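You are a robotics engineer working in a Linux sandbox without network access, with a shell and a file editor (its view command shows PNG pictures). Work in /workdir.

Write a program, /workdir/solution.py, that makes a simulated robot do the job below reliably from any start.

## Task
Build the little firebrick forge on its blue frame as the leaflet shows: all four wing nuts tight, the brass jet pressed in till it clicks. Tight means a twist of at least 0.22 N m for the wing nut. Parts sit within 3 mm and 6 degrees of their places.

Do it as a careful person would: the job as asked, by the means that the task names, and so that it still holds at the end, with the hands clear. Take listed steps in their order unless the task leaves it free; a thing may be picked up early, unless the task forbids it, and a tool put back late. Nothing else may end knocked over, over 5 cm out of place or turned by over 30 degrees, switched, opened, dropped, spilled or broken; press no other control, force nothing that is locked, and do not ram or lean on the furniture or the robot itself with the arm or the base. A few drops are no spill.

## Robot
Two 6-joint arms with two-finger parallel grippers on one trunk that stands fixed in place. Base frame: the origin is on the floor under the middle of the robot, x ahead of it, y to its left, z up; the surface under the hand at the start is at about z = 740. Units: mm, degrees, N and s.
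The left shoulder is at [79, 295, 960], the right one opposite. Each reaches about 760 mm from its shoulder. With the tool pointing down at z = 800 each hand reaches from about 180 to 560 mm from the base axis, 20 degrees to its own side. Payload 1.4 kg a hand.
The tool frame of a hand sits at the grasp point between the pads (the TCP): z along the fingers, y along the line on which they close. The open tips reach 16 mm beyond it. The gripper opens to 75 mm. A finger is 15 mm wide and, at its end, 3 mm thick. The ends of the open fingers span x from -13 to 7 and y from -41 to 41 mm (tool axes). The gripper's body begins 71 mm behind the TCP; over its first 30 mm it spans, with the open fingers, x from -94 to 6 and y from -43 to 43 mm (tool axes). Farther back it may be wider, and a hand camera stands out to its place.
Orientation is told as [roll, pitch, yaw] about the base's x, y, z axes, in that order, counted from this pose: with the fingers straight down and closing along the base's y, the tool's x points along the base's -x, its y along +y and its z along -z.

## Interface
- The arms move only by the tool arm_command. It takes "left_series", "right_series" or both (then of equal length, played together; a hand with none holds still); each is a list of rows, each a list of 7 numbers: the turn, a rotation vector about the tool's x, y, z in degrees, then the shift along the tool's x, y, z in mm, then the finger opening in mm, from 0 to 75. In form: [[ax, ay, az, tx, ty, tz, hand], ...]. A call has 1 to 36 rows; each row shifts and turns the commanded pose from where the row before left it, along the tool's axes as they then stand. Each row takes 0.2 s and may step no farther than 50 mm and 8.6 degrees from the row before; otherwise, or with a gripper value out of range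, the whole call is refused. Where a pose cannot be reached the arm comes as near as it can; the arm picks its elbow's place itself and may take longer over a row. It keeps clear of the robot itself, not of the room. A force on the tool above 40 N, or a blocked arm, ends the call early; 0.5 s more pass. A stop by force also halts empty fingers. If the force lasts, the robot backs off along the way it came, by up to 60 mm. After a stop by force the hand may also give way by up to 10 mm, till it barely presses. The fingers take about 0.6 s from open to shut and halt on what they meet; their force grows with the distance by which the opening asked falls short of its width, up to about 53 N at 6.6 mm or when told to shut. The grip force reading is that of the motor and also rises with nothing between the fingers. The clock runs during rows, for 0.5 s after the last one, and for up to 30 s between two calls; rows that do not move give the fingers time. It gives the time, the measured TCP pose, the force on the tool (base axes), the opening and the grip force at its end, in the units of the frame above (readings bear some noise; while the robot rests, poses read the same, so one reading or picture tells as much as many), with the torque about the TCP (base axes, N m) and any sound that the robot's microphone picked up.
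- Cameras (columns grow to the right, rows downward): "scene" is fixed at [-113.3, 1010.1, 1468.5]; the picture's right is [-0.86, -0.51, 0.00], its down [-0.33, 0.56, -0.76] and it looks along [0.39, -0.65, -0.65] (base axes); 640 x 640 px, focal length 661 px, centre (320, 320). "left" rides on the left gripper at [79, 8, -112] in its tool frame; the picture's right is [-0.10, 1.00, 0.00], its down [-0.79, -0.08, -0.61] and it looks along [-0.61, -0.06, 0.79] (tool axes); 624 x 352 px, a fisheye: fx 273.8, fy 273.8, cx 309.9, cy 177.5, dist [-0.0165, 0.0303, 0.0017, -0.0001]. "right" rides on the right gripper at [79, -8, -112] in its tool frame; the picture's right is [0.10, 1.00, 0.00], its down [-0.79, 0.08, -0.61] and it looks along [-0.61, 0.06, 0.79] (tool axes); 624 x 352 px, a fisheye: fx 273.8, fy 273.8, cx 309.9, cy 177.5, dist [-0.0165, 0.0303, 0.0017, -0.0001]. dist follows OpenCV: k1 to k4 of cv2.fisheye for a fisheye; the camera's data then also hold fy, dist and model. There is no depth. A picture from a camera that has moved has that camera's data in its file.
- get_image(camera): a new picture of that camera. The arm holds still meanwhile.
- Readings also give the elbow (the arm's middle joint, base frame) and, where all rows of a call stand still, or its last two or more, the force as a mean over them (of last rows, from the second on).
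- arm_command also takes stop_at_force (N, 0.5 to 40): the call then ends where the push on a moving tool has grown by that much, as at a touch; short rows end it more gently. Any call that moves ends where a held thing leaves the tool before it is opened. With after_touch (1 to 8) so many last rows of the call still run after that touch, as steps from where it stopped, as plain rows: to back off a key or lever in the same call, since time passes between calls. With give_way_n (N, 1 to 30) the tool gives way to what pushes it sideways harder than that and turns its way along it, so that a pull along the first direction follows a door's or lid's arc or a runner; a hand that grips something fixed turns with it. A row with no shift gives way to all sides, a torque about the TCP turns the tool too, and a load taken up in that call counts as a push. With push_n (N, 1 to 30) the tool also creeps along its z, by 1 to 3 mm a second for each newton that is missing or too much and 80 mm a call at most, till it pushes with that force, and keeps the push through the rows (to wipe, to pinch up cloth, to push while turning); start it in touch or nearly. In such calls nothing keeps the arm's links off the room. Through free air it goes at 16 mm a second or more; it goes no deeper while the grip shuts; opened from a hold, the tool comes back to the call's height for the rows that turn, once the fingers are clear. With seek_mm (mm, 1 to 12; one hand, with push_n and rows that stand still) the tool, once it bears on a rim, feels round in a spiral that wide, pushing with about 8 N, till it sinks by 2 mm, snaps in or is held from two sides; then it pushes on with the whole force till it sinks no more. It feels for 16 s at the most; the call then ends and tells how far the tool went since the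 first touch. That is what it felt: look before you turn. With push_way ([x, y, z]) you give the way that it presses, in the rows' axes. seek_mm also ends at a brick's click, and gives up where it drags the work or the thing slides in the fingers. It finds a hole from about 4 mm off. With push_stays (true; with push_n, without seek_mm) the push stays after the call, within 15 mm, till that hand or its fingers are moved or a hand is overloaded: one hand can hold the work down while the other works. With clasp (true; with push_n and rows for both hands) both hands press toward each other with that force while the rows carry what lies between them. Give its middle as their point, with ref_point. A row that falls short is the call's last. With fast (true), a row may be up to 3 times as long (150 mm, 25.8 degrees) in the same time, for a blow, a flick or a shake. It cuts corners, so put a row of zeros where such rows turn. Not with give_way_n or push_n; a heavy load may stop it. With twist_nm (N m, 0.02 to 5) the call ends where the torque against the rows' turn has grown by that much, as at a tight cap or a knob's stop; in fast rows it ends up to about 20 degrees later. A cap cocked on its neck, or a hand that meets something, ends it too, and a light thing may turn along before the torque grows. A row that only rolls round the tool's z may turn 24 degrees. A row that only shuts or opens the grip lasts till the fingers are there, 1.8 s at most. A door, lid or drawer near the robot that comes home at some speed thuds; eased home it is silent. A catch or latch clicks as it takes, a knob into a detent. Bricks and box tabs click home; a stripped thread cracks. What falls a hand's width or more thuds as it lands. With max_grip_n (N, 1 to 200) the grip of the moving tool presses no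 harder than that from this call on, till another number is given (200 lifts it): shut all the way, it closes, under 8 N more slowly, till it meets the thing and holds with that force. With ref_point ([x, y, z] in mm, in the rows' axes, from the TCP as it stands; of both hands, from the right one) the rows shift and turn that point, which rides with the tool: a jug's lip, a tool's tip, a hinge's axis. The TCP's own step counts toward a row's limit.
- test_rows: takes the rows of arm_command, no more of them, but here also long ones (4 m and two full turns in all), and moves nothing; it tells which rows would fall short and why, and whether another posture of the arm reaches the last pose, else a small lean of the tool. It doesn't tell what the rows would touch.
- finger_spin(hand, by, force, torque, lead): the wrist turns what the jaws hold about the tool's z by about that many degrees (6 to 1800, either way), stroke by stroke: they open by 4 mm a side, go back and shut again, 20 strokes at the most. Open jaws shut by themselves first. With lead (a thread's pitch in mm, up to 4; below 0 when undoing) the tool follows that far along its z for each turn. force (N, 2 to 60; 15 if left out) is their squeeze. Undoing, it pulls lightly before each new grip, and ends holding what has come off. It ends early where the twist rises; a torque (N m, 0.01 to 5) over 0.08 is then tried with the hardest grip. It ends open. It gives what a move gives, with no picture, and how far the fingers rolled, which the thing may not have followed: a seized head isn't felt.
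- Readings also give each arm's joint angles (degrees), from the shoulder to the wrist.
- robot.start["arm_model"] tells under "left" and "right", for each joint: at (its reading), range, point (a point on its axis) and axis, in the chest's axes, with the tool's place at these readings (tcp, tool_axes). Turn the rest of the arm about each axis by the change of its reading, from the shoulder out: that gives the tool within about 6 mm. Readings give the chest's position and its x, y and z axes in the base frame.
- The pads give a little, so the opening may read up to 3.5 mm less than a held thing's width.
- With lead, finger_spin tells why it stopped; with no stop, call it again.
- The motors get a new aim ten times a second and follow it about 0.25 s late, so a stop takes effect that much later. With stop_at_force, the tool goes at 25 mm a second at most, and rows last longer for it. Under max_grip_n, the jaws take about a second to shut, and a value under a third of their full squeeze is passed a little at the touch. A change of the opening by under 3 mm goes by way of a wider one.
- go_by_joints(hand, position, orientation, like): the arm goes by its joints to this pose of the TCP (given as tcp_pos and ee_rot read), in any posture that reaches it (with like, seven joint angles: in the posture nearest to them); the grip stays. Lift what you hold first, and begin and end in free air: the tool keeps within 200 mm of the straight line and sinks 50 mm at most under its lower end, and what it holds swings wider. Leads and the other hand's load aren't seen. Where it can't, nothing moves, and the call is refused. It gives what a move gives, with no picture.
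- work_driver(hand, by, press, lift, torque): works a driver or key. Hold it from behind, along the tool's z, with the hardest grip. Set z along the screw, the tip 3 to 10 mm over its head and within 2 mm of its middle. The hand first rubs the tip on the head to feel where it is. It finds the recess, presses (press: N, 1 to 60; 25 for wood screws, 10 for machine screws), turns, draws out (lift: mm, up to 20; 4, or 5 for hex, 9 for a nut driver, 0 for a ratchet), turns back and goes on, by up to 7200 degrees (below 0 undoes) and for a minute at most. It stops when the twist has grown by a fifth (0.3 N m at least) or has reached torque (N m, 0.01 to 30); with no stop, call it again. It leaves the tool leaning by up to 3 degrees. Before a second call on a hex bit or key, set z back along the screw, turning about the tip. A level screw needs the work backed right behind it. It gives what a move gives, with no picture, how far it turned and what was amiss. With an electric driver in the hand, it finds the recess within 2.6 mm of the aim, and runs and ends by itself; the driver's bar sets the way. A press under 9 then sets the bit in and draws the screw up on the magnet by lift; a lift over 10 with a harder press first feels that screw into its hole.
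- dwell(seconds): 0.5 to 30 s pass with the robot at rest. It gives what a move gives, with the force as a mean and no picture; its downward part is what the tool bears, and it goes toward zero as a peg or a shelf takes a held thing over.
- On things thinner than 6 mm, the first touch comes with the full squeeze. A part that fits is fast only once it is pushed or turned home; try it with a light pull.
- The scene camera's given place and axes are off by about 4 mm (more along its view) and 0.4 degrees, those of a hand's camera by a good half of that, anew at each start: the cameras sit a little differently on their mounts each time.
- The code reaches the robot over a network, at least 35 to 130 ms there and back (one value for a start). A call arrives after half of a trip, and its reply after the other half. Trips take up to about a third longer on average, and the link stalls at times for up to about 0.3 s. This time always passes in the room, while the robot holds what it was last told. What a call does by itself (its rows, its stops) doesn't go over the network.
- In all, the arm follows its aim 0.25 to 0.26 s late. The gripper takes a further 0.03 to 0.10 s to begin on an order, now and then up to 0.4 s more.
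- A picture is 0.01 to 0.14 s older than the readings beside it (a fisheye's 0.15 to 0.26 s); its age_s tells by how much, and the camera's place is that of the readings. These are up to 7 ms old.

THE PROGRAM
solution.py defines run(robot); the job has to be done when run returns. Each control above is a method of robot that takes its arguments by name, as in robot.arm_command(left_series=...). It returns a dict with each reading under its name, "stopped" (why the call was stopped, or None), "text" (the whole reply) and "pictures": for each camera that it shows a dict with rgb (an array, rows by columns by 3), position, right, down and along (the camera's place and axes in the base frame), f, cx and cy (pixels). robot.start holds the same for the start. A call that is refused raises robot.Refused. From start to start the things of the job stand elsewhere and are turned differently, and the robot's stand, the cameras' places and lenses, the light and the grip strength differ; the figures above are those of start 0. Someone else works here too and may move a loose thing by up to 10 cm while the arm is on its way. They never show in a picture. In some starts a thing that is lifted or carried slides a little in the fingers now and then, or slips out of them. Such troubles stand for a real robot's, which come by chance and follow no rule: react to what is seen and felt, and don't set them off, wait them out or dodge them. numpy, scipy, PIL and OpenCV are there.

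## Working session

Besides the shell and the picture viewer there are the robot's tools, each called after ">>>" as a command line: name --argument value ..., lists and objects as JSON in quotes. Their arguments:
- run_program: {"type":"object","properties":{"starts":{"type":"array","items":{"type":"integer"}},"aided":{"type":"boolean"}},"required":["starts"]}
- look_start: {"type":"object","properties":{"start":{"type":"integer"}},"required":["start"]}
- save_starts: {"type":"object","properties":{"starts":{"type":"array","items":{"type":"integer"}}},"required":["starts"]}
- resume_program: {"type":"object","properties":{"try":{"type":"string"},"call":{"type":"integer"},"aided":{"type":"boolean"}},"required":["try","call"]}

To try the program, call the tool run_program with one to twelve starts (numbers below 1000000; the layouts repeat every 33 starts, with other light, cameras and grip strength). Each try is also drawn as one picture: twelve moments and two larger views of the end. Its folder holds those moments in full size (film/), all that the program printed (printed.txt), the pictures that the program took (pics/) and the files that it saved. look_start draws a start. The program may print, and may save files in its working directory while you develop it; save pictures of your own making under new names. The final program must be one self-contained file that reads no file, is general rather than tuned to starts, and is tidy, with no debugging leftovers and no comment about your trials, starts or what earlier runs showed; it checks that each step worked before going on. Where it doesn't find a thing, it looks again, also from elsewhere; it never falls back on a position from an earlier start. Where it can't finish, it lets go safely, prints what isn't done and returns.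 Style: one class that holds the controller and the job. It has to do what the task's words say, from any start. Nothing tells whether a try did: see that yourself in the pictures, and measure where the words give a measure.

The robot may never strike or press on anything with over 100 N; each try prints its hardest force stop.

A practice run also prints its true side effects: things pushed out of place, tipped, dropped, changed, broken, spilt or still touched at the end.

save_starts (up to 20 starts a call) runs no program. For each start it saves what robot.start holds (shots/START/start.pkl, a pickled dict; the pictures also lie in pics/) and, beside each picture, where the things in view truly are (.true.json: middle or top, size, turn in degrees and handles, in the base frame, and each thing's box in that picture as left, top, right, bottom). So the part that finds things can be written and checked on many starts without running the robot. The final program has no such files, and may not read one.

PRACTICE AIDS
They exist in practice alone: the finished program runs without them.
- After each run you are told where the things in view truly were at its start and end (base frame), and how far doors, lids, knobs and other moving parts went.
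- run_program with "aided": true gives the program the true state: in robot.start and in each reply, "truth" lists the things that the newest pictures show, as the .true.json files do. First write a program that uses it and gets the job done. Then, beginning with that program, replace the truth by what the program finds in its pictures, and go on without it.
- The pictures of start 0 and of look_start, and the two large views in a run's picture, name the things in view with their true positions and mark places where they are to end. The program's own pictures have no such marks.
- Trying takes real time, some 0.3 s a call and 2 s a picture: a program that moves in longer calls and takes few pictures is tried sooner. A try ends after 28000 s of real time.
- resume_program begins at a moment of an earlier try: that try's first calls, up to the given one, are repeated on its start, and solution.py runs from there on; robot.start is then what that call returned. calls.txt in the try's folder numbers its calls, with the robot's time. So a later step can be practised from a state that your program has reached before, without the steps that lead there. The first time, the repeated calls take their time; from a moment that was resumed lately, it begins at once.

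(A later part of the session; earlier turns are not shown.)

>>> run_program --starts '[200,202,173,177,178,180,182,183,186,187,188,189]'

```text
start 200: the program ran to its end; ended at 1883 s after 1073 calls; force stops 0; side effects: none; picture: runs/051_start200/film.png
truly, at the start (base frame, mm): forge frame middle [476.0, 150.0, 822.0], turned -94.0 degrees; flat firebrick middle [274.0, 367.0, 756.0], turned -4.0 degrees; flat firebrick middle [456.0, 337.0, 756.0], turned 23.0 degrees; flat firebrick middle [275.0, 471.0, 756.0], turned -8.0 degrees; flat firebrick middle [479.0, 455.0, 756.0], turned 1.0 degrees; flat firebrick middle [284.0, 622.0, 756.0], turned -101.0 degrees; bored firebrick middle [501.0, 633.0, 756.0], turned 22.0 degrees; long firebrick middle [445.0, -24.0, 768.0], turned -97.0 degrees; clamp bar middle [230.0, 148.0, 745.0], turned 77.0 degrees; long firebrick middle [599.0, -112.0, 768.0], turned -105.0 degrees; clamp bar middle [320.0, 187.0, 745.0], turned -101.0 degrees; short firebrick middle [340.0, -253.0, 768.0], turned 40.0 degrees; burner nozzle middle [280.0, -62.0, 763.0], turned 123.0 degrees; burner pipe middle [425.0, -168.0, 796.0], turned -87.0 degrees; air bell middle [434.0, -258.0, 765.0], turned 85.0 degrees; wing nut middle [353.0, -104.0, 749.0], turned -94.0 degrees
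truly, at the end (base frame, mm): forge frame middle [422.0, 37.0, 822.0], turned -89.0 degrees; flat firebrick middle [367.0, 37.0, 776.0], turned -90.0 degrees; flat firebrick middle [477.0, 37.0, 776.0], turned -90.0 degrees; flat firebrick middle [367.0, 35.0, 865.0], turned -90.0 degrees; flat firebrick middle [477.0, 38.0, 865.0], turned -89.0 degrees; flat firebrick middle [422.0, 38.0, 776.0], turned 90.0 degrees; bored firebrick middle [422.0, 38.0, 865.0], turned -89.0 degrees; long firebrick middle [421.0, 94.0, 820.0], turned -89.0 degrees; clamp bar middle [367.0, 37.0, 886.0], turned 91.0 degrees; long firebrick middle [423.0, -18.0, 820.0], turned -90.0 degrees; clamp bar middle [477.0, 39.0, 886.0], turned -89.0 degrees; burner nozzle middle [421.0, 37.0, 880.0], turned 152.0 degrees; burner pipe middle [422.0, 37.0, 925.0], turned -56.0 degrees; air bell middle [422.0, 37.0, 975.0], turned 138.0 degrees; wing nut middle [366.0, 118.0, 900.0], turned -73.0 degrees; wing nut middle [368.0, -45.0, 899.0], turned -124.0 degrees
All parts are in.

start 202: the program ran to its end; ended at 2146 s after 1304 calls; force stops 0; side effects: none; picture: runs/051_start202/film.png
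truly, at the start (base frame, mm): forge frame middle [494.0, -2.0, 822.0], turned -1.0 degrees; flat firebrick middle [327.0, 167.0, 756.0], turned 3.0 degrees; flat firebrick middle [507.0, 149.0, 756.0], turned 0.0 degrees; flat firebrick middle [363.0, 288.0, 756.0], turned 23.0 degrees; flat firebrick middle [581.0, 283.0, 756.0], turned -6.0 degrees; flat firebrick middle [399.0, 487.0, 756.0], turned -16.0 degrees; bored firebrick middle [554.0, 451.0, 756.0], turned -67.0 degrees; long firebrick middle [514.0, -163.0, 768.0], turned -103.0 degrees; clamp bar middle [273.0, 20.0, 745.0], turned -85.0 degrees; long firebrick middle [449.0, -304.0, 768.0], turned 180.0 degrees; clamp bar middle [333.0, 14.0, 745.0], turned 93.0 degrees; short firebrick middle [610.0, -454.0, 768.0], turned 101.0 degrees; burner nozzle middle [667.0, -98.0, 763.0], turned -112.0 degrees; burner pipe middle [375.0, -182.0, 796.0], turned -73.0 degrees; air bell middle [664.0, -217.0, 765.0], turned 135.0 degrees; wing nut middle [608.0, -302.0, 749.0], turned -160.0 degrees
truly, at the end (base frame, mm): forge frame middle [393.0, 2.0, 822.0], turned -1.0 degrees; flat firebrick middle [394.0, -55.0, 865.0], turned -4.0 degrees; flat firebrick middle [394.0, 58.0, 776.0], turned -1.0 degrees; flat firebrick middle [393.0, 2.0, 776.0], turned -1.0 degrees; flat firebrick middle [394.0, -53.0, 776.0], turned -1.0 degrees; flat firebrick middle [396.0, 58.0, 865.0], turned -3.0 degrees; bored firebrick middle [393.0, 2.0, 865.0], turned -3.0 degrees; long firebrick middle [450.0, 1.0, 820.0], turned -1.0 degrees; clamp bar middle [391.0, -53.0, 886.0], turned 179.0 degrees; long firebrick middle [336.0, 2.0, 820.0], turned -1.0 degrees; clamp bar middle [393.0, 58.0, 886.0], turned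 179.0 degrees; short firebrick middle [394.0, 66.0, 820.0], turned 179.0 degrees; burner nozzle middle [394.0, 3.0, 880.0], turned -95.0 degrees; burner pipe middle [394.0, 3.0, 925.0], turned -55.0 degrees; air bell middle [394.0, 3.0, 975.0], turned 163.0 degrees; wing nut middle [313.0, 59.0, 899.0], turned 149.0 degrees
part 4, long: the long brick has to be set again
Not done: a pipe seems to sit 8 mm off its place.
All parts are in.

start 173: the program ran to its end; ended at 1999 s after 1121 calls; force stops 1, the hardest at 40 N; side effects: none; picture: runs/051_start173/film.png
truly, at the start (base frame, mm): forge frame middle [488.0, 68.0, 822.0], turned -91.0 degrees; flat firebrick middle [350.0, 250.0, 756.0], turned -3.0 degrees; flat firebrick middle [563.0, 252.0, 756.0], turned 10.0 degrees; flat firebrick middle [329.0, 347.0, 756.0], turned -5.0 degrees; flat firebrick middle [507.0, 354.0, 756.0], turned -4.0 degrees; flat firebrick middle [386.0, 493.0, 756.0], turned -100.0 degrees; bored firebrick middle [546.0, 499.0, 756.0], turned 74.0 degrees; long firebrick middle [561.0, -145.0, 768.0], turned -179.0 degrees; clamp bar middle [265.0, 98.0, 745.0], turned -93.0 degrees; long firebrick middle [655.0, -251.0, 768.0], turned -148.0 degrees; clamp bar middle [333.0, 76.0, 745.0], turned -101.0 degrees; short firebrick middle [664.0, -29.0, 768.0], turned 3.0 degrees; burner nozzle middle [493.0, -130.0, 763.0], turned 35.0 degrees; burner pipe middle [482.0, -265.0, 796.0], turned -111.0 degrees; air bell middle [539.0, -371.0, 765.0], turned 147.0 degrees; wing nut middle [323.0, -271.0, 749.0], turned -11.0 degrees
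truly, at the end (base frame, mm): forge frame middle [405.0, 26.0, 822.0], turned -89.0 degrees; flat firebrick middle [461.0, 28.0, 776.0], turned -89.0 degrees; flat firebrick middle [460.0, 26.0, 865.0], turned -90.0 degrees; flat firebrick middle [349.0, 25.0, 776.0], turned -91.0 degrees; flat firebrick middle [404.0, 26.0, 776.0], turned -91.0 degrees; flat firebrick middle [349.0, 25.0, 865.0], turned 90.0 degrees; bored firebrick middle [404.0, 25.0, 865.0], turned -90.0 degrees; long firebrick middle [407.0, -31.0, 820.0], turned 90.0 degrees; clamp bar middle [459.0, 28.0, 886.0], turned -89.0 degrees; long firebrick middle [402.0, 83.0, 820.0], turned -89.0 degrees; clamp bar middle [350.0, 25.0, 886.0], turned -90.0 degrees; burner nozzle middle [404.0, 25.0, 880.0], turned 66.0 degrees; burner pipe middle [404.0, 25.0, 925.0], turned -61.0 degrees; air bell middle [404.0, 25.0, 975.0], turned -161.0 degrees; wing nut middle [350.0, -56.0, 899.0], turned 36.0 degrees; wing nut middle [349.0, 107.0, 899.0], turned 130.0 degrees
setting the frame up: the short is not where it was
setting the frame up: None
part 6, short: the short brick has to be set again
All parts are in.

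start 177: the program ran to its end; ended at 1961 s after 1137 calls; force stops 0; side effects: none; picture: runs/051_start177/film.png
truly, at the start (base frame, mm): forge frame middle [447.0, 22.0, 822.0], turned -98.0 degrees; flat firebrick middle [514.0, 363.0, 756.0], turned 177.0 degrees; flat firebrick middle [448.0, 183.0, 756.0], turned 3.0 degrees; flat firebrick middle [316.0, 230.0, 756.0], turned -99.0 degrees; flat firebrick middle [503.0, 282.0, 756.0], turned 0.0 degrees; flat firebrick middle [338.0, 441.0, 756.0], turned 85.0 degrees; bored firebrick middle [498.0, 477.0, 756.0], turned -21.0 degrees; long firebrick middle [441.0, -129.0, 768.0], turned -94.0 degrees; clamp bar middle [230.0, 59.0, 745.0], turned -98.0 degrees; long firebrick middle [652.0, -152.0, 768.0], turned -21.0 degrees; clamp bar middle [296.0, -20.0, 745.0], turned -93.0 degrees; short firebrick middle [323.0, -358.0, 768.0], turned -95.0 degrees; burner nozzle middle [318.0, -203.0, 763.0], turned 98.0 degrees; burner pipe middle [390.0, -275.0, 796.0], turned -88.0 degrees; air bell middle [432.0, -385.0, 765.0], turned -41.0 degrees; wing nut middle [264.0, -329.0, 749.0], turned 2.0 degrees
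truly, at the end (base frame, mm): forge frame middle [418.0, 12.0, 822.0], turned -90.0 degrees; flat firebrick middle [417.0, 12.0, 776.0], turned 89.0 degrees; flat firebrick middle [362.0, 11.0, 776.0], turned -91.0 degrees; flat firebrick middle [475.0, 12.0, 865.0], turned -89.0 degrees; flat firebrick middle [473.0, 12.0, 776.0], turned -90.0 degrees; flat firebrick middle [362.0, 13.0, 865.0], turned -91.0 degrees; bored firebrick middle [419.0, 12.0, 865.0], turned -90.0 degrees; long firebrick middle [418.0, -44.0, 820.0], turned -89.0 degrees; clamp bar middle [473.0, 12.0, 886.0], turned -91.0 degrees; long firebrick middle [418.0, 69.0, 820.0], turned -90.0 degrees; clamp bar middle [363.0, 13.0, 886.0], turned 90.0 degrees; burner nozzle middle [418.0, 11.0, 880.0], turned 127.0 degrees; burner pipe middle [418.0, 12.0, 925.0], turned -38.0 degrees; air bell middle [419.0, 12.0, 975.0], turned 32.0 degrees; wing nut middle [363.0, 93.0, 899.0], turned 77.0 degrees; wing nut middle [473.0, -70.0, 899.0], turned 134.0 degrees
part 5, long: the long is not in the hand
part 5, long: the long brick has to be set again
Not done: a flat seems to sit 10 mm off its place.
Not done: a bell seems to sit 5 mm off its place.
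Not done: a jet seems to sit 4 mm off its place.
All parts are in.

start 178: the program ran to its end; ended at 1848 s after 1021 calls; force stops 0; side effects: none; picture: runs/051_start178/film.png
truly, at the start (base frame, mm): forge frame middle [526.0, 31.0, 822.0], turned -78.0 degrees; flat firebrick middle [353.0, 198.0, 756.0], turned -5.0 degrees; flat firebrick middle [542.0, 192.0, 756.0], turned -1.0 degrees; flat firebrick middle [374.0, 327.0, 756.0], turned 0.0 degrees; flat firebrick middle [544.0, 307.0, 756.0], turned 166.0 degrees; flat firebrick middle [343.0, 462.0, 756.0], turned 78.0 degrees; bored firebrick middle [525.0, 509.0, 756.0], turned -118.0 degrees; long firebrick middle [420.0, -225.0, 768.0], turned 85.0 degrees; clamp bar middle [279.0, 47.0, 745.0], turned -99.0 degrees; long firebrick middle [684.0, -283.0, 768.0], turned 154.0 degrees; clamp bar middle [373.0, 49.0, 745.0], turned -96.0 degrees; short firebrick middle [445.0, -455.0, 768.0], turned 24.0 degrees; burner nozzle middle [335.0, -106.0, 763.0], turned 72.0 degrees; burner pipe middle [434.0, -312.0, 796.0], turned -90.0 degrees; air bell middle [520.0, -292.0, 765.0], turned 85.0 degrees; wing nut middle [293.0, -177.0, 749.0], turned -104.0 degrees
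truly, at the end (base frame, mm): forge frame middle [400.0, 35.0, 822.0], turned -89.0 degrees; flat firebrick middle [344.0, 34.0, 776.0], turned -90.0 degrees; flat firebrick middle [399.0, 36.0, 776.0], turned -90.0 degrees; flat firebrick middle [455.0, 35.0, 776.0], turned -89.0 degrees; flat firebrick middle [457.0, 36.0, 865.0], turned 91.0 degrees; flat firebrick middle [344.0, 36.0, 865.0], turned -91.0 degrees; bored firebrick middle [399.0, 36.0, 865.0], turned 89.0 degrees; long firebrick middle [402.0, -21.0, 820.0], turned 91.0 degrees; clamp bar middle [456.0, 37.0, 886.0], turned -90.0 degrees; long firebrick middle [400.0, 91.0, 820.0], turned 91.0 degrees; clamp bar middle [345.0, 33.0, 886.0], turned -89.0 degrees; burner nozzle middle [399.0, 35.0, 880.0], turned 65.0 degrees; burner pipe middle [399.0, 35.0, 925.0], turned -38.0 degrees; air bell middle [400.0, 36.0, 975.0], turned 142.0 degrees; wing nut middle [346.0, -47.0, 899.0], turned -108.0 degrees; wing nut middle [454.0, 117.0, 899.0], turned 9.0 degrees
Not done: a bell seems to sit 4 mm off its place.
Not done: a jet seems to sit 6 mm off its place.
All parts are in.

start 180: the program ran to its end; ended at 2038 s after 1231 calls; force stops 0; side effects: none; picture: runs/051_start180/film.png
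truly, at the start (base frame, mm): forge frame middle [500.0, 62.0, 822.0], turned -80.0 degrees; flat firebrick middle [362.0, 240.0, 756.0], turned -1.0 degrees; flat firebrick middle [548.0, 238.0, 756.0], turned 5.0 degrees; flat firebrick middle [354.0, 328.0, 756.0], turned 1.0 degrees; flat firebrick middle [524.0, 340.0, 756.0], turned -18.0 degrees; flat firebrick middle [344.0, 471.0, 756.0], turned 16.0 degrees; bored firebrick middle [573.0, 554.0, 756.0], turned -12.0 degrees; long firebrick middle [510.0, -98.0, 768.0], turned -90.0 degrees; clamp bar middle [288.0, 98.0, 745.0], turned -89.0 degrees; long firebrick middle [544.0, -219.0, 768.0], turned -117.0 degrees; clamp bar middle [348.0, 81.0, 745.0], turned -100.0 degrees; short firebrick middle [379.0, -358.0, 768.0], turned 103.0 degrees; burner nozzle middle [679.0, -6.0, 763.0], turned 104.0 degrees; burner pipe middle [389.0, -209.0, 796.0], turned -100.0 degrees; air bell middle [589.0, -341.0, 765.0], turned 79.0 degrees; wing nut middle [349.0, -52.0, 749.0], turned -146.0 degrees
truly, at the end (base frame, mm): forge frame middle [399.0, 32.0, 822.0], turned -89.0 degrees; flat firebrick middle [398.0, 33.0, 776.0], turned -91.0 degrees; flat firebrick middle [343.0, 31.0, 776.0], turned -91.0 degrees; flat firebrick middle [455.0, 34.0, 776.0], turned -90.0 degrees; flat firebrick middle [344.0, 33.0, 865.0], turned -90.0 degrees; flat firebrick middle [456.0, 33.0, 865.0], turned -89.0 degrees; bored firebrick middle [399.0, 32.0, 865.0], turned -90.0 degrees; long firebrick middle [400.0, -24.0, 820.0], turned -89.0 degrees; clamp bar middle [455.0, 34.0, 886.0], turned -89.0 degrees; long firebrick middle [398.0, 89.0, 820.0], turned -89.0 degrees; clamp bar middle [345.0, 32.0, 886.0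], turned -89.0 degrees; burner nozzle middle [399.0, 32.0, 880.0], turned 114.0 degrees; burner pipe middle [399.0, 32.0, 925.0], turned -69.0 degrees; air bell middle [399.0, 33.0, 975.0], turned 133.0 degrees; wing nut middle [453.0, 115.0, 899.0], turned 129.0 degrees; wing nut middle [343.0, 113.0, 899.0], turned 168.0 degrees
part 16, nozzle: the hand does not get down to the nozzle
All parts are in.

start 182: the program ran to its end; ended at 1926 s after 1116 calls; force stops 0; side effects: none; picture: runs/051_start182/film.png
truly, at the start (base frame, mm): forge frame middle [477.0, 104.0, 822.0], turned 169.0 degrees; flat firebrick middle [298.0, 305.0, 756.0], turned 2.0 degrees; flat firebrick middle [491.0, 260.0, 756.0], turned 0.0 degrees; flat firebrick middle [283.0, 398.0, 756.0], turned 173.0 degrees; flat firebrick middle [481.0, 368.0, 756.0], turned 4.0 degrees; flat firebrick middle [304.0, 577.0, 756.0], turned -152.0 degrees; bored firebrick middle [467.0, 518.0, 756.0], turned 53.0 degrees; long firebrick middle [442.0, -69.0, 768.0], turned 86.0 degrees; clamp bar middle [234.0, 117.0, 745.0], turned 101.0 degrees; long firebrick middle [621.0, -239.0, 768.0], turned -105.0 degrees; clamp bar middle [310.0, 153.0, 745.0], turned -89.0 degrees; short firebrick middle [569.0, -360.0, 768.0], turned 145.0 degrees; burner nozzle middle [349.0, -382.0, 763.0], turned 9.0 degrees; burner pipe middle [352.0, -145.0, 796.0], turned -94.0 degrees; air bell middle [249.0, -296.0, 765.0], turned 139.0 degrees; wing nut middle [417.0, -124.0, 749.0], turned -10.0 degrees
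truly, at the end (base frame, mm): forge frame middle [368.0, 27.0, 822.0], turned -176.0 degrees; flat firebrick middle [372.0, -29.0, 776.0], turned 4.0 degrees; flat firebrick middle [367.0, 28.0, 776.0], turned 5.0 degrees; flat firebrick middle [365.0, 83.0, 865.0], turned -174.0 degrees; flat firebrick middle [365.0, 83.0, 776.0], turned 5.0 degrees; flat firebrick middle [372.0, -29.0, 865.0], turned -176.0 degrees; bored firebrick middle [367.0, 27.0, 865.0], turned 5.0 degrees; long firebrick middle [311.0, 23.0, 820.0], turned -176.0 degrees; clamp bar middle [373.0, -28.0, 886.0], turned -176.0 degrees; long firebrick middle [423.0, 31.0, 820.0], turned 4.0 degrees; clamp bar middle [365.0, 82.0, 886.0], turned -176.0 degrees; short firebrick middle [370.0, -36.0, 820.0], turned -176.0 degrees; burner nozzle middle [367.0, 26.0, 880.0], turned 74.0 degrees; burner pipe middle [368.0, 26.0, 925.0], turned -70.0 degrees; air bell middle [368.0, 26.0, 975.0], turned -159.0 degrees; wing nut middle [283.0, 76.0, 899.0], turned 50.0 degrees
All parts are in.

start 183: the program ran to its end; ended at 1883 s after 1057 calls; force stops 0; side effects: none; picture: runs/051_start183/film.png
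truly, at the start (base frame, mm): forge frame middle [434.0, -9.0, 822.0], turned -93.0 degrees; flat firebrick middle [279.0, 141.0, 756.0], turned -2.0 degrees; flat firebrick middle [465.0, 143.0, 756.0], turned 3.0 degrees; flat firebrick middle [310.0, 241.0, 756.0], turned -17.0 degrees; flat firebrick middle [539.0, 255.0, 756.0], turned 1.0 degrees; flat firebrick middle [343.0, 410.0, 756.0], turned 38.0 degrees; bored firebrick middle [541.0, 412.0, 756.0], turned -130.0 degrees; long firebrick middle [608.0, -40.0, 768.0], turned 160.0 degrees; clamp bar middle [244.0, -27.0, 745.0], turned -94.0 degrees; long firebrick middle [275.0, -237.0, 768.0], turned -83.0 degrees; clamp bar middle [302.0, -63.0, 745.0], turned -87.0 degrees; short firebrick middle [573.0, -189.0, 768.0], turned -150.0 degrees; burner nozzle middle [568.0, -348.0, 763.0], turned 160.0 degrees; burner pipe middle [323.0, -322.0, 796.0], turned -75.0 degrees; air bell middle [426.0, -366.0, 765.0], turned -103.0 degrees; wing nut middle [457.0, -233.0, 749.0], turned 66.0 degrees
truly, at the end (base frame, mm): forge frame middle [434.0, -9.0, 822.0], turned -93.0 degrees; flat firebrick middle [488.0, -12.0, 776.0], turned 86.0 degrees; flat firebrick middle [378.0, -6.0, 776.0], turned -94.0 degrees; flat firebrick middle [378.0, -6.0, 865.0], turned -94.0 degrees; flat firebrick middle [433.0, -7.0, 776.0], turned -94.0 degrees; flat firebrick middle [489.0, -12.0, 865.0], turned -94.0 degrees; bored firebrick middle [433.0, -9.0, 865.0], turned 86.0 degrees; long firebrick middle [437.0, 48.0, 820.0], turned 87.0 degrees; clamp bar middle [488.0, -11.0, 886.0], turned -94.0 degrees; long firebrick middle [431.0, -64.0, 820.0], turned -94.0 degrees; clamp bar middle [379.0, -5.0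, 886.0], turned -94.0 degrees; burner nozzle middle [432.0, -10.0, 880.0], turned -154.0 degrees; burner pipe middle [432.0, -10.0, 925.0], turned -27.0 degrees; air bell middle [433.0, -10.0, 975.0], turned -45.0 degrees; wing nut middle [374.0, -87.0, 899.0], turned 41.0 degrees; wing nut middle [484.0, -93.0, 899.0], turned -164.0 degrees
All parts are in.

start 186: the program ran to its end; ended at 2118 s after 1220 calls; force stops 0; side effects: none; picture: runs/051_start186/film.png
truly, at the start (base frame, mm): forge frame middle [532.0, 56.0, 822.0], turned -89.0 degrees; flat firebrick middle [416.0, 520.0, 756.0], turned -176.0 degrees; flat firebrick middle [560.0, 219.0, 756.0], turned -6.0 degrees; flat firebrick middle [392.0, 308.0, 756.0], turned 84.0 degrees; flat firebrick middle [574.0, 298.0, 756.0], turned -179.0 degrees; flat firebrick middle [401.0, 437.0, 756.0], turned 2.0 degrees; bored firebrick middle [613.0, 483.0, 756.0], turned -112.0 degrees; long firebrick middle [691.0, 113.0, 768.0], turned -4.0 degrees; clamp bar middle [341.0, 67.0, 745.0], turned -87.0 degrees; long firebrick middle [544.0, -315.0, 768.0], turned 12.0 degrees; clamp bar middle [393.0, 83.0, 745.0], turned -92.0 degrees; short firebrick middle [675.0, -99.0, 768.0], turned -38.0 degrees; burner nozzle middle [632.0, -230.0, 763.0], turned 19.0 degrees; burner pipe middle [427.0, -273.0, 796.0], turned -88.0 degrees; air bell middle [460.0, -155.0, 765.0], turned -101.0 degrees; wing nut middle [591.0, -132.0, 749.0], turned 85.0 degrees
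truly, at the end (base frame, mm): forge frame middle [409.0, 55.0, 822.0], turned -89.0 degrees; flat firebrick middle [467.0, 58.0, 865.0], turned 92.0 degrees; flat firebrick middle [354.0, 54.0, 776.0], turned -90.0 degrees; flat firebrick middle [354.0, 55.0, 865.0], turned -90.0 degrees; flat firebrick middle [409.0, 56.0, 776.0], turned 90.0 degrees; flat firebrick middle [464.0, 57.0, 776.0], turned -89.0 degrees; bored firebrick middle [409.0, 54.0, 865.0], turned 91.0 degrees; long firebrick middle [408.0, 111.0, 820.0], turned 92.0 degrees; clamp bar middle [465.0, 57.0, 886.0], turned -89.0 degrees; long firebrick middle [412.0, -1.0, 820.0], turned 92.0 degrees; clamp bar middle [354.0, 55.0, 886.0], turned -89.0 degrees; burner nozzle middle [409.0, 54.0, 880.0], turned 65.0 degrees; burner pipe middle [409.0, 54.0, 925.0], turned -33.0 degrees; air bell middle [410.0, 54.0, 975.0], turned -68.0 degrees; wing nut middle [352.0, 135.0, 899.0], turned 84.0 degrees; wing nut middle [462.0, 138.0, 899.0], turned 50.0 degrees
part 6, short: the short brick has to be set again
part 15, nut: the hand does not get down to the nut
All parts are in.

start 187: the program ran to its end; ended at 2192 s after 1291 calls; force stops 0; side effects: none; picture: runs/051_start187/film.png
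truly, at the start (base frame, mm): forge frame middle [501.0, 41.0, 822.0], turned -4.0 degrees; flat firebrick middle [347.0, 233.0, 756.0], turned -162.0 degrees; flat firebrick middle [596.0, 228.0, 756.0], turned 163.0 degrees; flat firebrick middle [340.0, 327.0, 756.0], turned 0.0 degrees; flat firebrick middle [551.0, 335.0, 756.0], turned 4.0 degrees; flat firebrick middle [321.0, 504.0, 756.0], turned 107.0 degrees; bored firebrick middle [558.0, 523.0, 756.0], turned -98.0 degrees; long firebrick middle [520.0, -95.0, 768.0], turned -91.0 degrees; clamp bar middle [288.0, 70.0, 745.0], turned -91.0 degrees; long firebrick middle [494.0, -175.0, 768.0], turned -98.0 degrees; clamp bar middle [350.0, 59.0, 745.0], turned -102.0 degrees; short firebrick middle [711.0, -138.0, 768.0], turned 68.0 degrees; burner nozzle middle [592.0, -392.0, 763.0], turned -178.0 degrees; burner pipe middle [362.0, -229.0, 796.0], turned -82.0 degrees; air bell middle [457.0, -261.0, 765.0], turned 86.0 degrees; wing nut middle [386.0, -333.0, 749.0], turned 20.0 degrees
truly, at the end (base frame, mm): forge frame middle [371.0, 39.0, 822.0], turned 0.0 degrees; flat firebrick middle [371.0, -17.0, 865.0], turned -180.0 degrees; flat firebrick middle [373.0, -17.0, 776.0], turned -180.0 degrees; flat firebrick middle [370.0, 94.0, 776.0], turned 0.0 degrees; flat firebrick middle [371.0, 38.0, 776.0], turned 0.0 degrees; flat firebrick middle [372.0, 96.0, 865.0], turned 2.0 degrees; bored firebrick middle [370.0, 39.0, 865.0], turned -179.0 degrees; long firebrick middle [425.0, 40.0, 820.0], turned 0.0 degrees; clamp bar middle [370.0, -16.0, 886.0], turned 180.0 degrees; long firebrick middle [314.0, 38.0, 820.0], turned 0.0 degrees; clamp bar middle [371.0, 94.0, 886.0],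 turned 180.0 degrees; short firebrick middle [368.0, 102.0, 820.0], turned 1.0 degrees; burner nozzle middle [371.0, 38.0, 880.0], turned -101.0 degrees; burner pipe middle [371.0, 38.0, 925.0], turned -58.0 degrees; air bell middle [371.0, 39.0, 975.0], turned 129.0 degrees; wing nut middle [452.0, 94.0, 899.0], turned -36.0 degrees
setting the frame up: the nut is not in the hand
All parts are in.

start 188: the program ran to its end; ended at 3546 s after 1788 calls; force stops 0; side effects: none; picture: runs/051_start188/film.png
truly, at the start (base frame, mm): forge frame middle [507.0, -14.0, 822.0], turned 80.0 degrees; flat firebrick middle [332.0, 207.0, 756.0], turned -50.0 degrees; flat firebrick middle [533.0, 153.0, 756.0], turned 6.0 degrees; flat firebrick middle [340.0, 456.0, 756.0], turned 175.0 degrees; flat firebrick middle [531.0, 235.0, 756.0], turned -2.0 degrees; flat firebrick middle [348.0, 330.0, 756.0], turned -3.0 degrees; bored firebrick middle [559.0, 363.0, 756.0], turned 105.0 degrees; long firebrick middle [542.0, -183.0, 768.0], turned 85.0 degrees; clamp bar middle [275.0, -53.0, 745.0], turned -95.0 degrees; long firebrick middle [480.0, -271.0, 768.0], turned -98.0 degrees; clamp bar middle [337.0, 14.0, 745.0], turned -95.0 degrees; short firebrick middle [572.0, -426.0, 768.0], turned -12.0 degrees; burner nozzle middle [750.0, -216.0, 763.0], turned -87.0 degrees; burner pipe middle [419.0, -370.0, 796.0], turned -104.0 degrees; air bell middle [538.0, -495.0, 765.0], turned -175.0 degrees; wing nut middle [294.0, -372.0, 749.0], turned 6.0 degrees
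truly, at the end (base frame, mm): forge frame middle [393.0, -12.0, 822.0], turned 89.0 degrees; flat firebrick middle [449.0, -13.0, 865.0], turned -92.0 degrees; flat firebrick middle [450.0, -12.0, 776.0], turned -90.0 degrees; flat firebrick middle [338.0, -9.0, 865.0], turned 88.0 degrees; flat firebrick middle [338.0, -9.0, 776.0], turned -91.0 degrees; flat firebrick middle [395.0, -11.0, 776.0], turned -90.0 degrees; bored firebrick middle [572.0, -118.0, 767.0], turned 9.0 degrees; long firebrick middle [392.0, -67.0, 820.0], turned 89.0 degrees; clamp bar middle [448.0, -14.0, 886.0], turned -92.0 degrees; long firebrick middle [395.0, 44.0, 820.0], turned -91.0 degrees; clamp bar middle [338.0, -11.0, 886.0], turned -92.0 degrees; short firebrick middle [329.0, -11.0, 820.0], turned 89.0 degrees; burner nozzle middle [466.0, -216.0, 760.0], turned 127.0 degrees; burner pipe middle [429.0, -259.0, 757.0], turned 140.0 degrees; air bell middle [395.0, -298.0, 761.0], turned 139.0 degrees; wing nut middle [446.0, -94.0, 899.0], turned 119.0 degrees
setting the frame up: the nut is not where it was
setting the frame up: the hand does not get down to the nut
part 13, nut: the nut is not where it was
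part 16, nozzle: the nozzle is not in the hand
part 19, jet: the jet is not in the hand
part 19, jet: the jet is not where it was
part 19, jet: the jet is not in the hand
part 19, jet: a jet is not to be found
part 19, jet: a jet is not to be found
part 19, jet: a jet is not to be found
part 19, jet: a jet is not to be found
part 19, jet: a jet is not to be found
Not done: a nut seems to sit 4 mm off its place.
Not done: a nozzle seems to sit 6 mm off its place.
Not done: a pipe seems to sit 9 mm off its place.
Not done: a bell seems to sit 8 mm off its place.
Not done: part 19, jet, and all after it.

start 189: the program ran to its end; ended at 2014 s after 1153 calls; force stops 0; side effects: none; picture: runs/051_start189/film.png
truly, at the start (base frame, mm): forge frame middle [582.0, 36.0, 822.0], turned -106.0 degrees; flat firebrick middle [383.0, 211.0, 756.0], turned 5.0 degrees; flat firebrick middle [553.0, 200.0, 756.0], turned 0.0 degrees; flat firebrick middle [408.0, 472.0, 756.0], turned 166.0 degrees; flat firebrick middle [600.0, 303.0, 756.0], turned 0.0 degrees; flat firebrick middle [418.0, 345.0, 756.0], turned -16.0 degrees; bored firebrick middle [592.0, 481.0, 756.0], turned 86.0 degrees; long firebrick middle [599.0, -154.0, 768.0], turned -92.0 degrees; clamp bar middle [314.0, 7.0, 745.0], turned -91.0 degrees; long firebrick middle [664.0, -235.0, 768.0], turned 94.0 degrees; clamp bar middle [424.0, -79.0, 745.0], turned 94.0 degrees; short firebrick middle [718.0, -339.0, 768.0], turned 46.0 degrees; burner nozzle middle [482.0, -254.0, 763.0], turned -164.0 degrees; burner pipe middle [468.0, -328.0, 796.0], turned -85.0 degrees; air bell middle [599.0, -453.0, 765.0], turned -13.0 degrees; wing nut middle [332.0, -257.0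, 749.0], turned -94.0 degrees
truly, at the end (base frame, mm): forge frame middle [415.0, 7.0, 822.0], turned -90.0 degrees; flat firebrick middle [359.0, 7.0, 776.0], turned -91.0 degrees; flat firebrick middle [470.0, 8.0, 776.0], turned -91.0 degrees; flat firebrick middle [359.0, 8.0, 865.0], turned 88.0 degrees; flat firebrick middle [472.0, 6.0, 865.0], turned -91.0 degrees; flat firebrick middle [414.0, 7.0, 776.0], turned -91.0 degrees; bored firebrick middle [414.0, 6.0, 865.0], turned -92.0 degrees; long firebrick middle [416.0, -50.0, 820.0], turned -90.0 degrees; clamp bar middle [361.0, 8.0, 886.0], turned -90.0 degrees; long firebrick middle [414.0, 63.0, 820.0], turned 90.0 degrees; clamp bar middle [470.0, 8.0, 886.0], turned 90.0 degrees; burner nozzle middle [414.0, 6.0, 880.0], turned -128.0 degrees; burner pipe middle [414.0, 7.0, 925.0], turned -55.0 degrees; air bell middle [414.0, 6.0, 975.0], turned 31.0 degrees; wing nut middle [360.0, 89.0, 899.0], turned 172.0 degrees; wing nut middle [470.0, -75.0, 899.0], turned 113.0 degrees
part 5, long: the long brick has to be set again
All parts are in.
```

```bash
cd /workdir && ls && wc -l src/* && ls runs | tail -30
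```

```text
dev
pics
runs
shots
solution.py
src
src_bak_038
src_bak_039
src_bak_047
src_bak_048
src_bak_049
src_bak_050
src_bak_051
start0
tmp
   219 src/a_geom.py
   166 src/b_shapes.py
   220 src/c_parts.py
   205 src/d_pictures.py
   276 src/e_filter.py
   312 src/f_find.py
   320 src/g_move.py
   148 src/h_plan.py
   360 src/i_handle.py
   482 src/j_job.py
  2708 total
049_start139
049_start141
049_start142
049_start148
049_start151
049_start158
049_start160
049_start162
049_start163
049_start165
049_start166
049_start170
050_start191
050_start195
050_start196
050_start198
050_start203
050_start205
051_start173
051_start177
051_start178
051_start180
051_start182
051_start183
051_start186
051_start187
051_start188
051_start189
051_start200
051_start202
```

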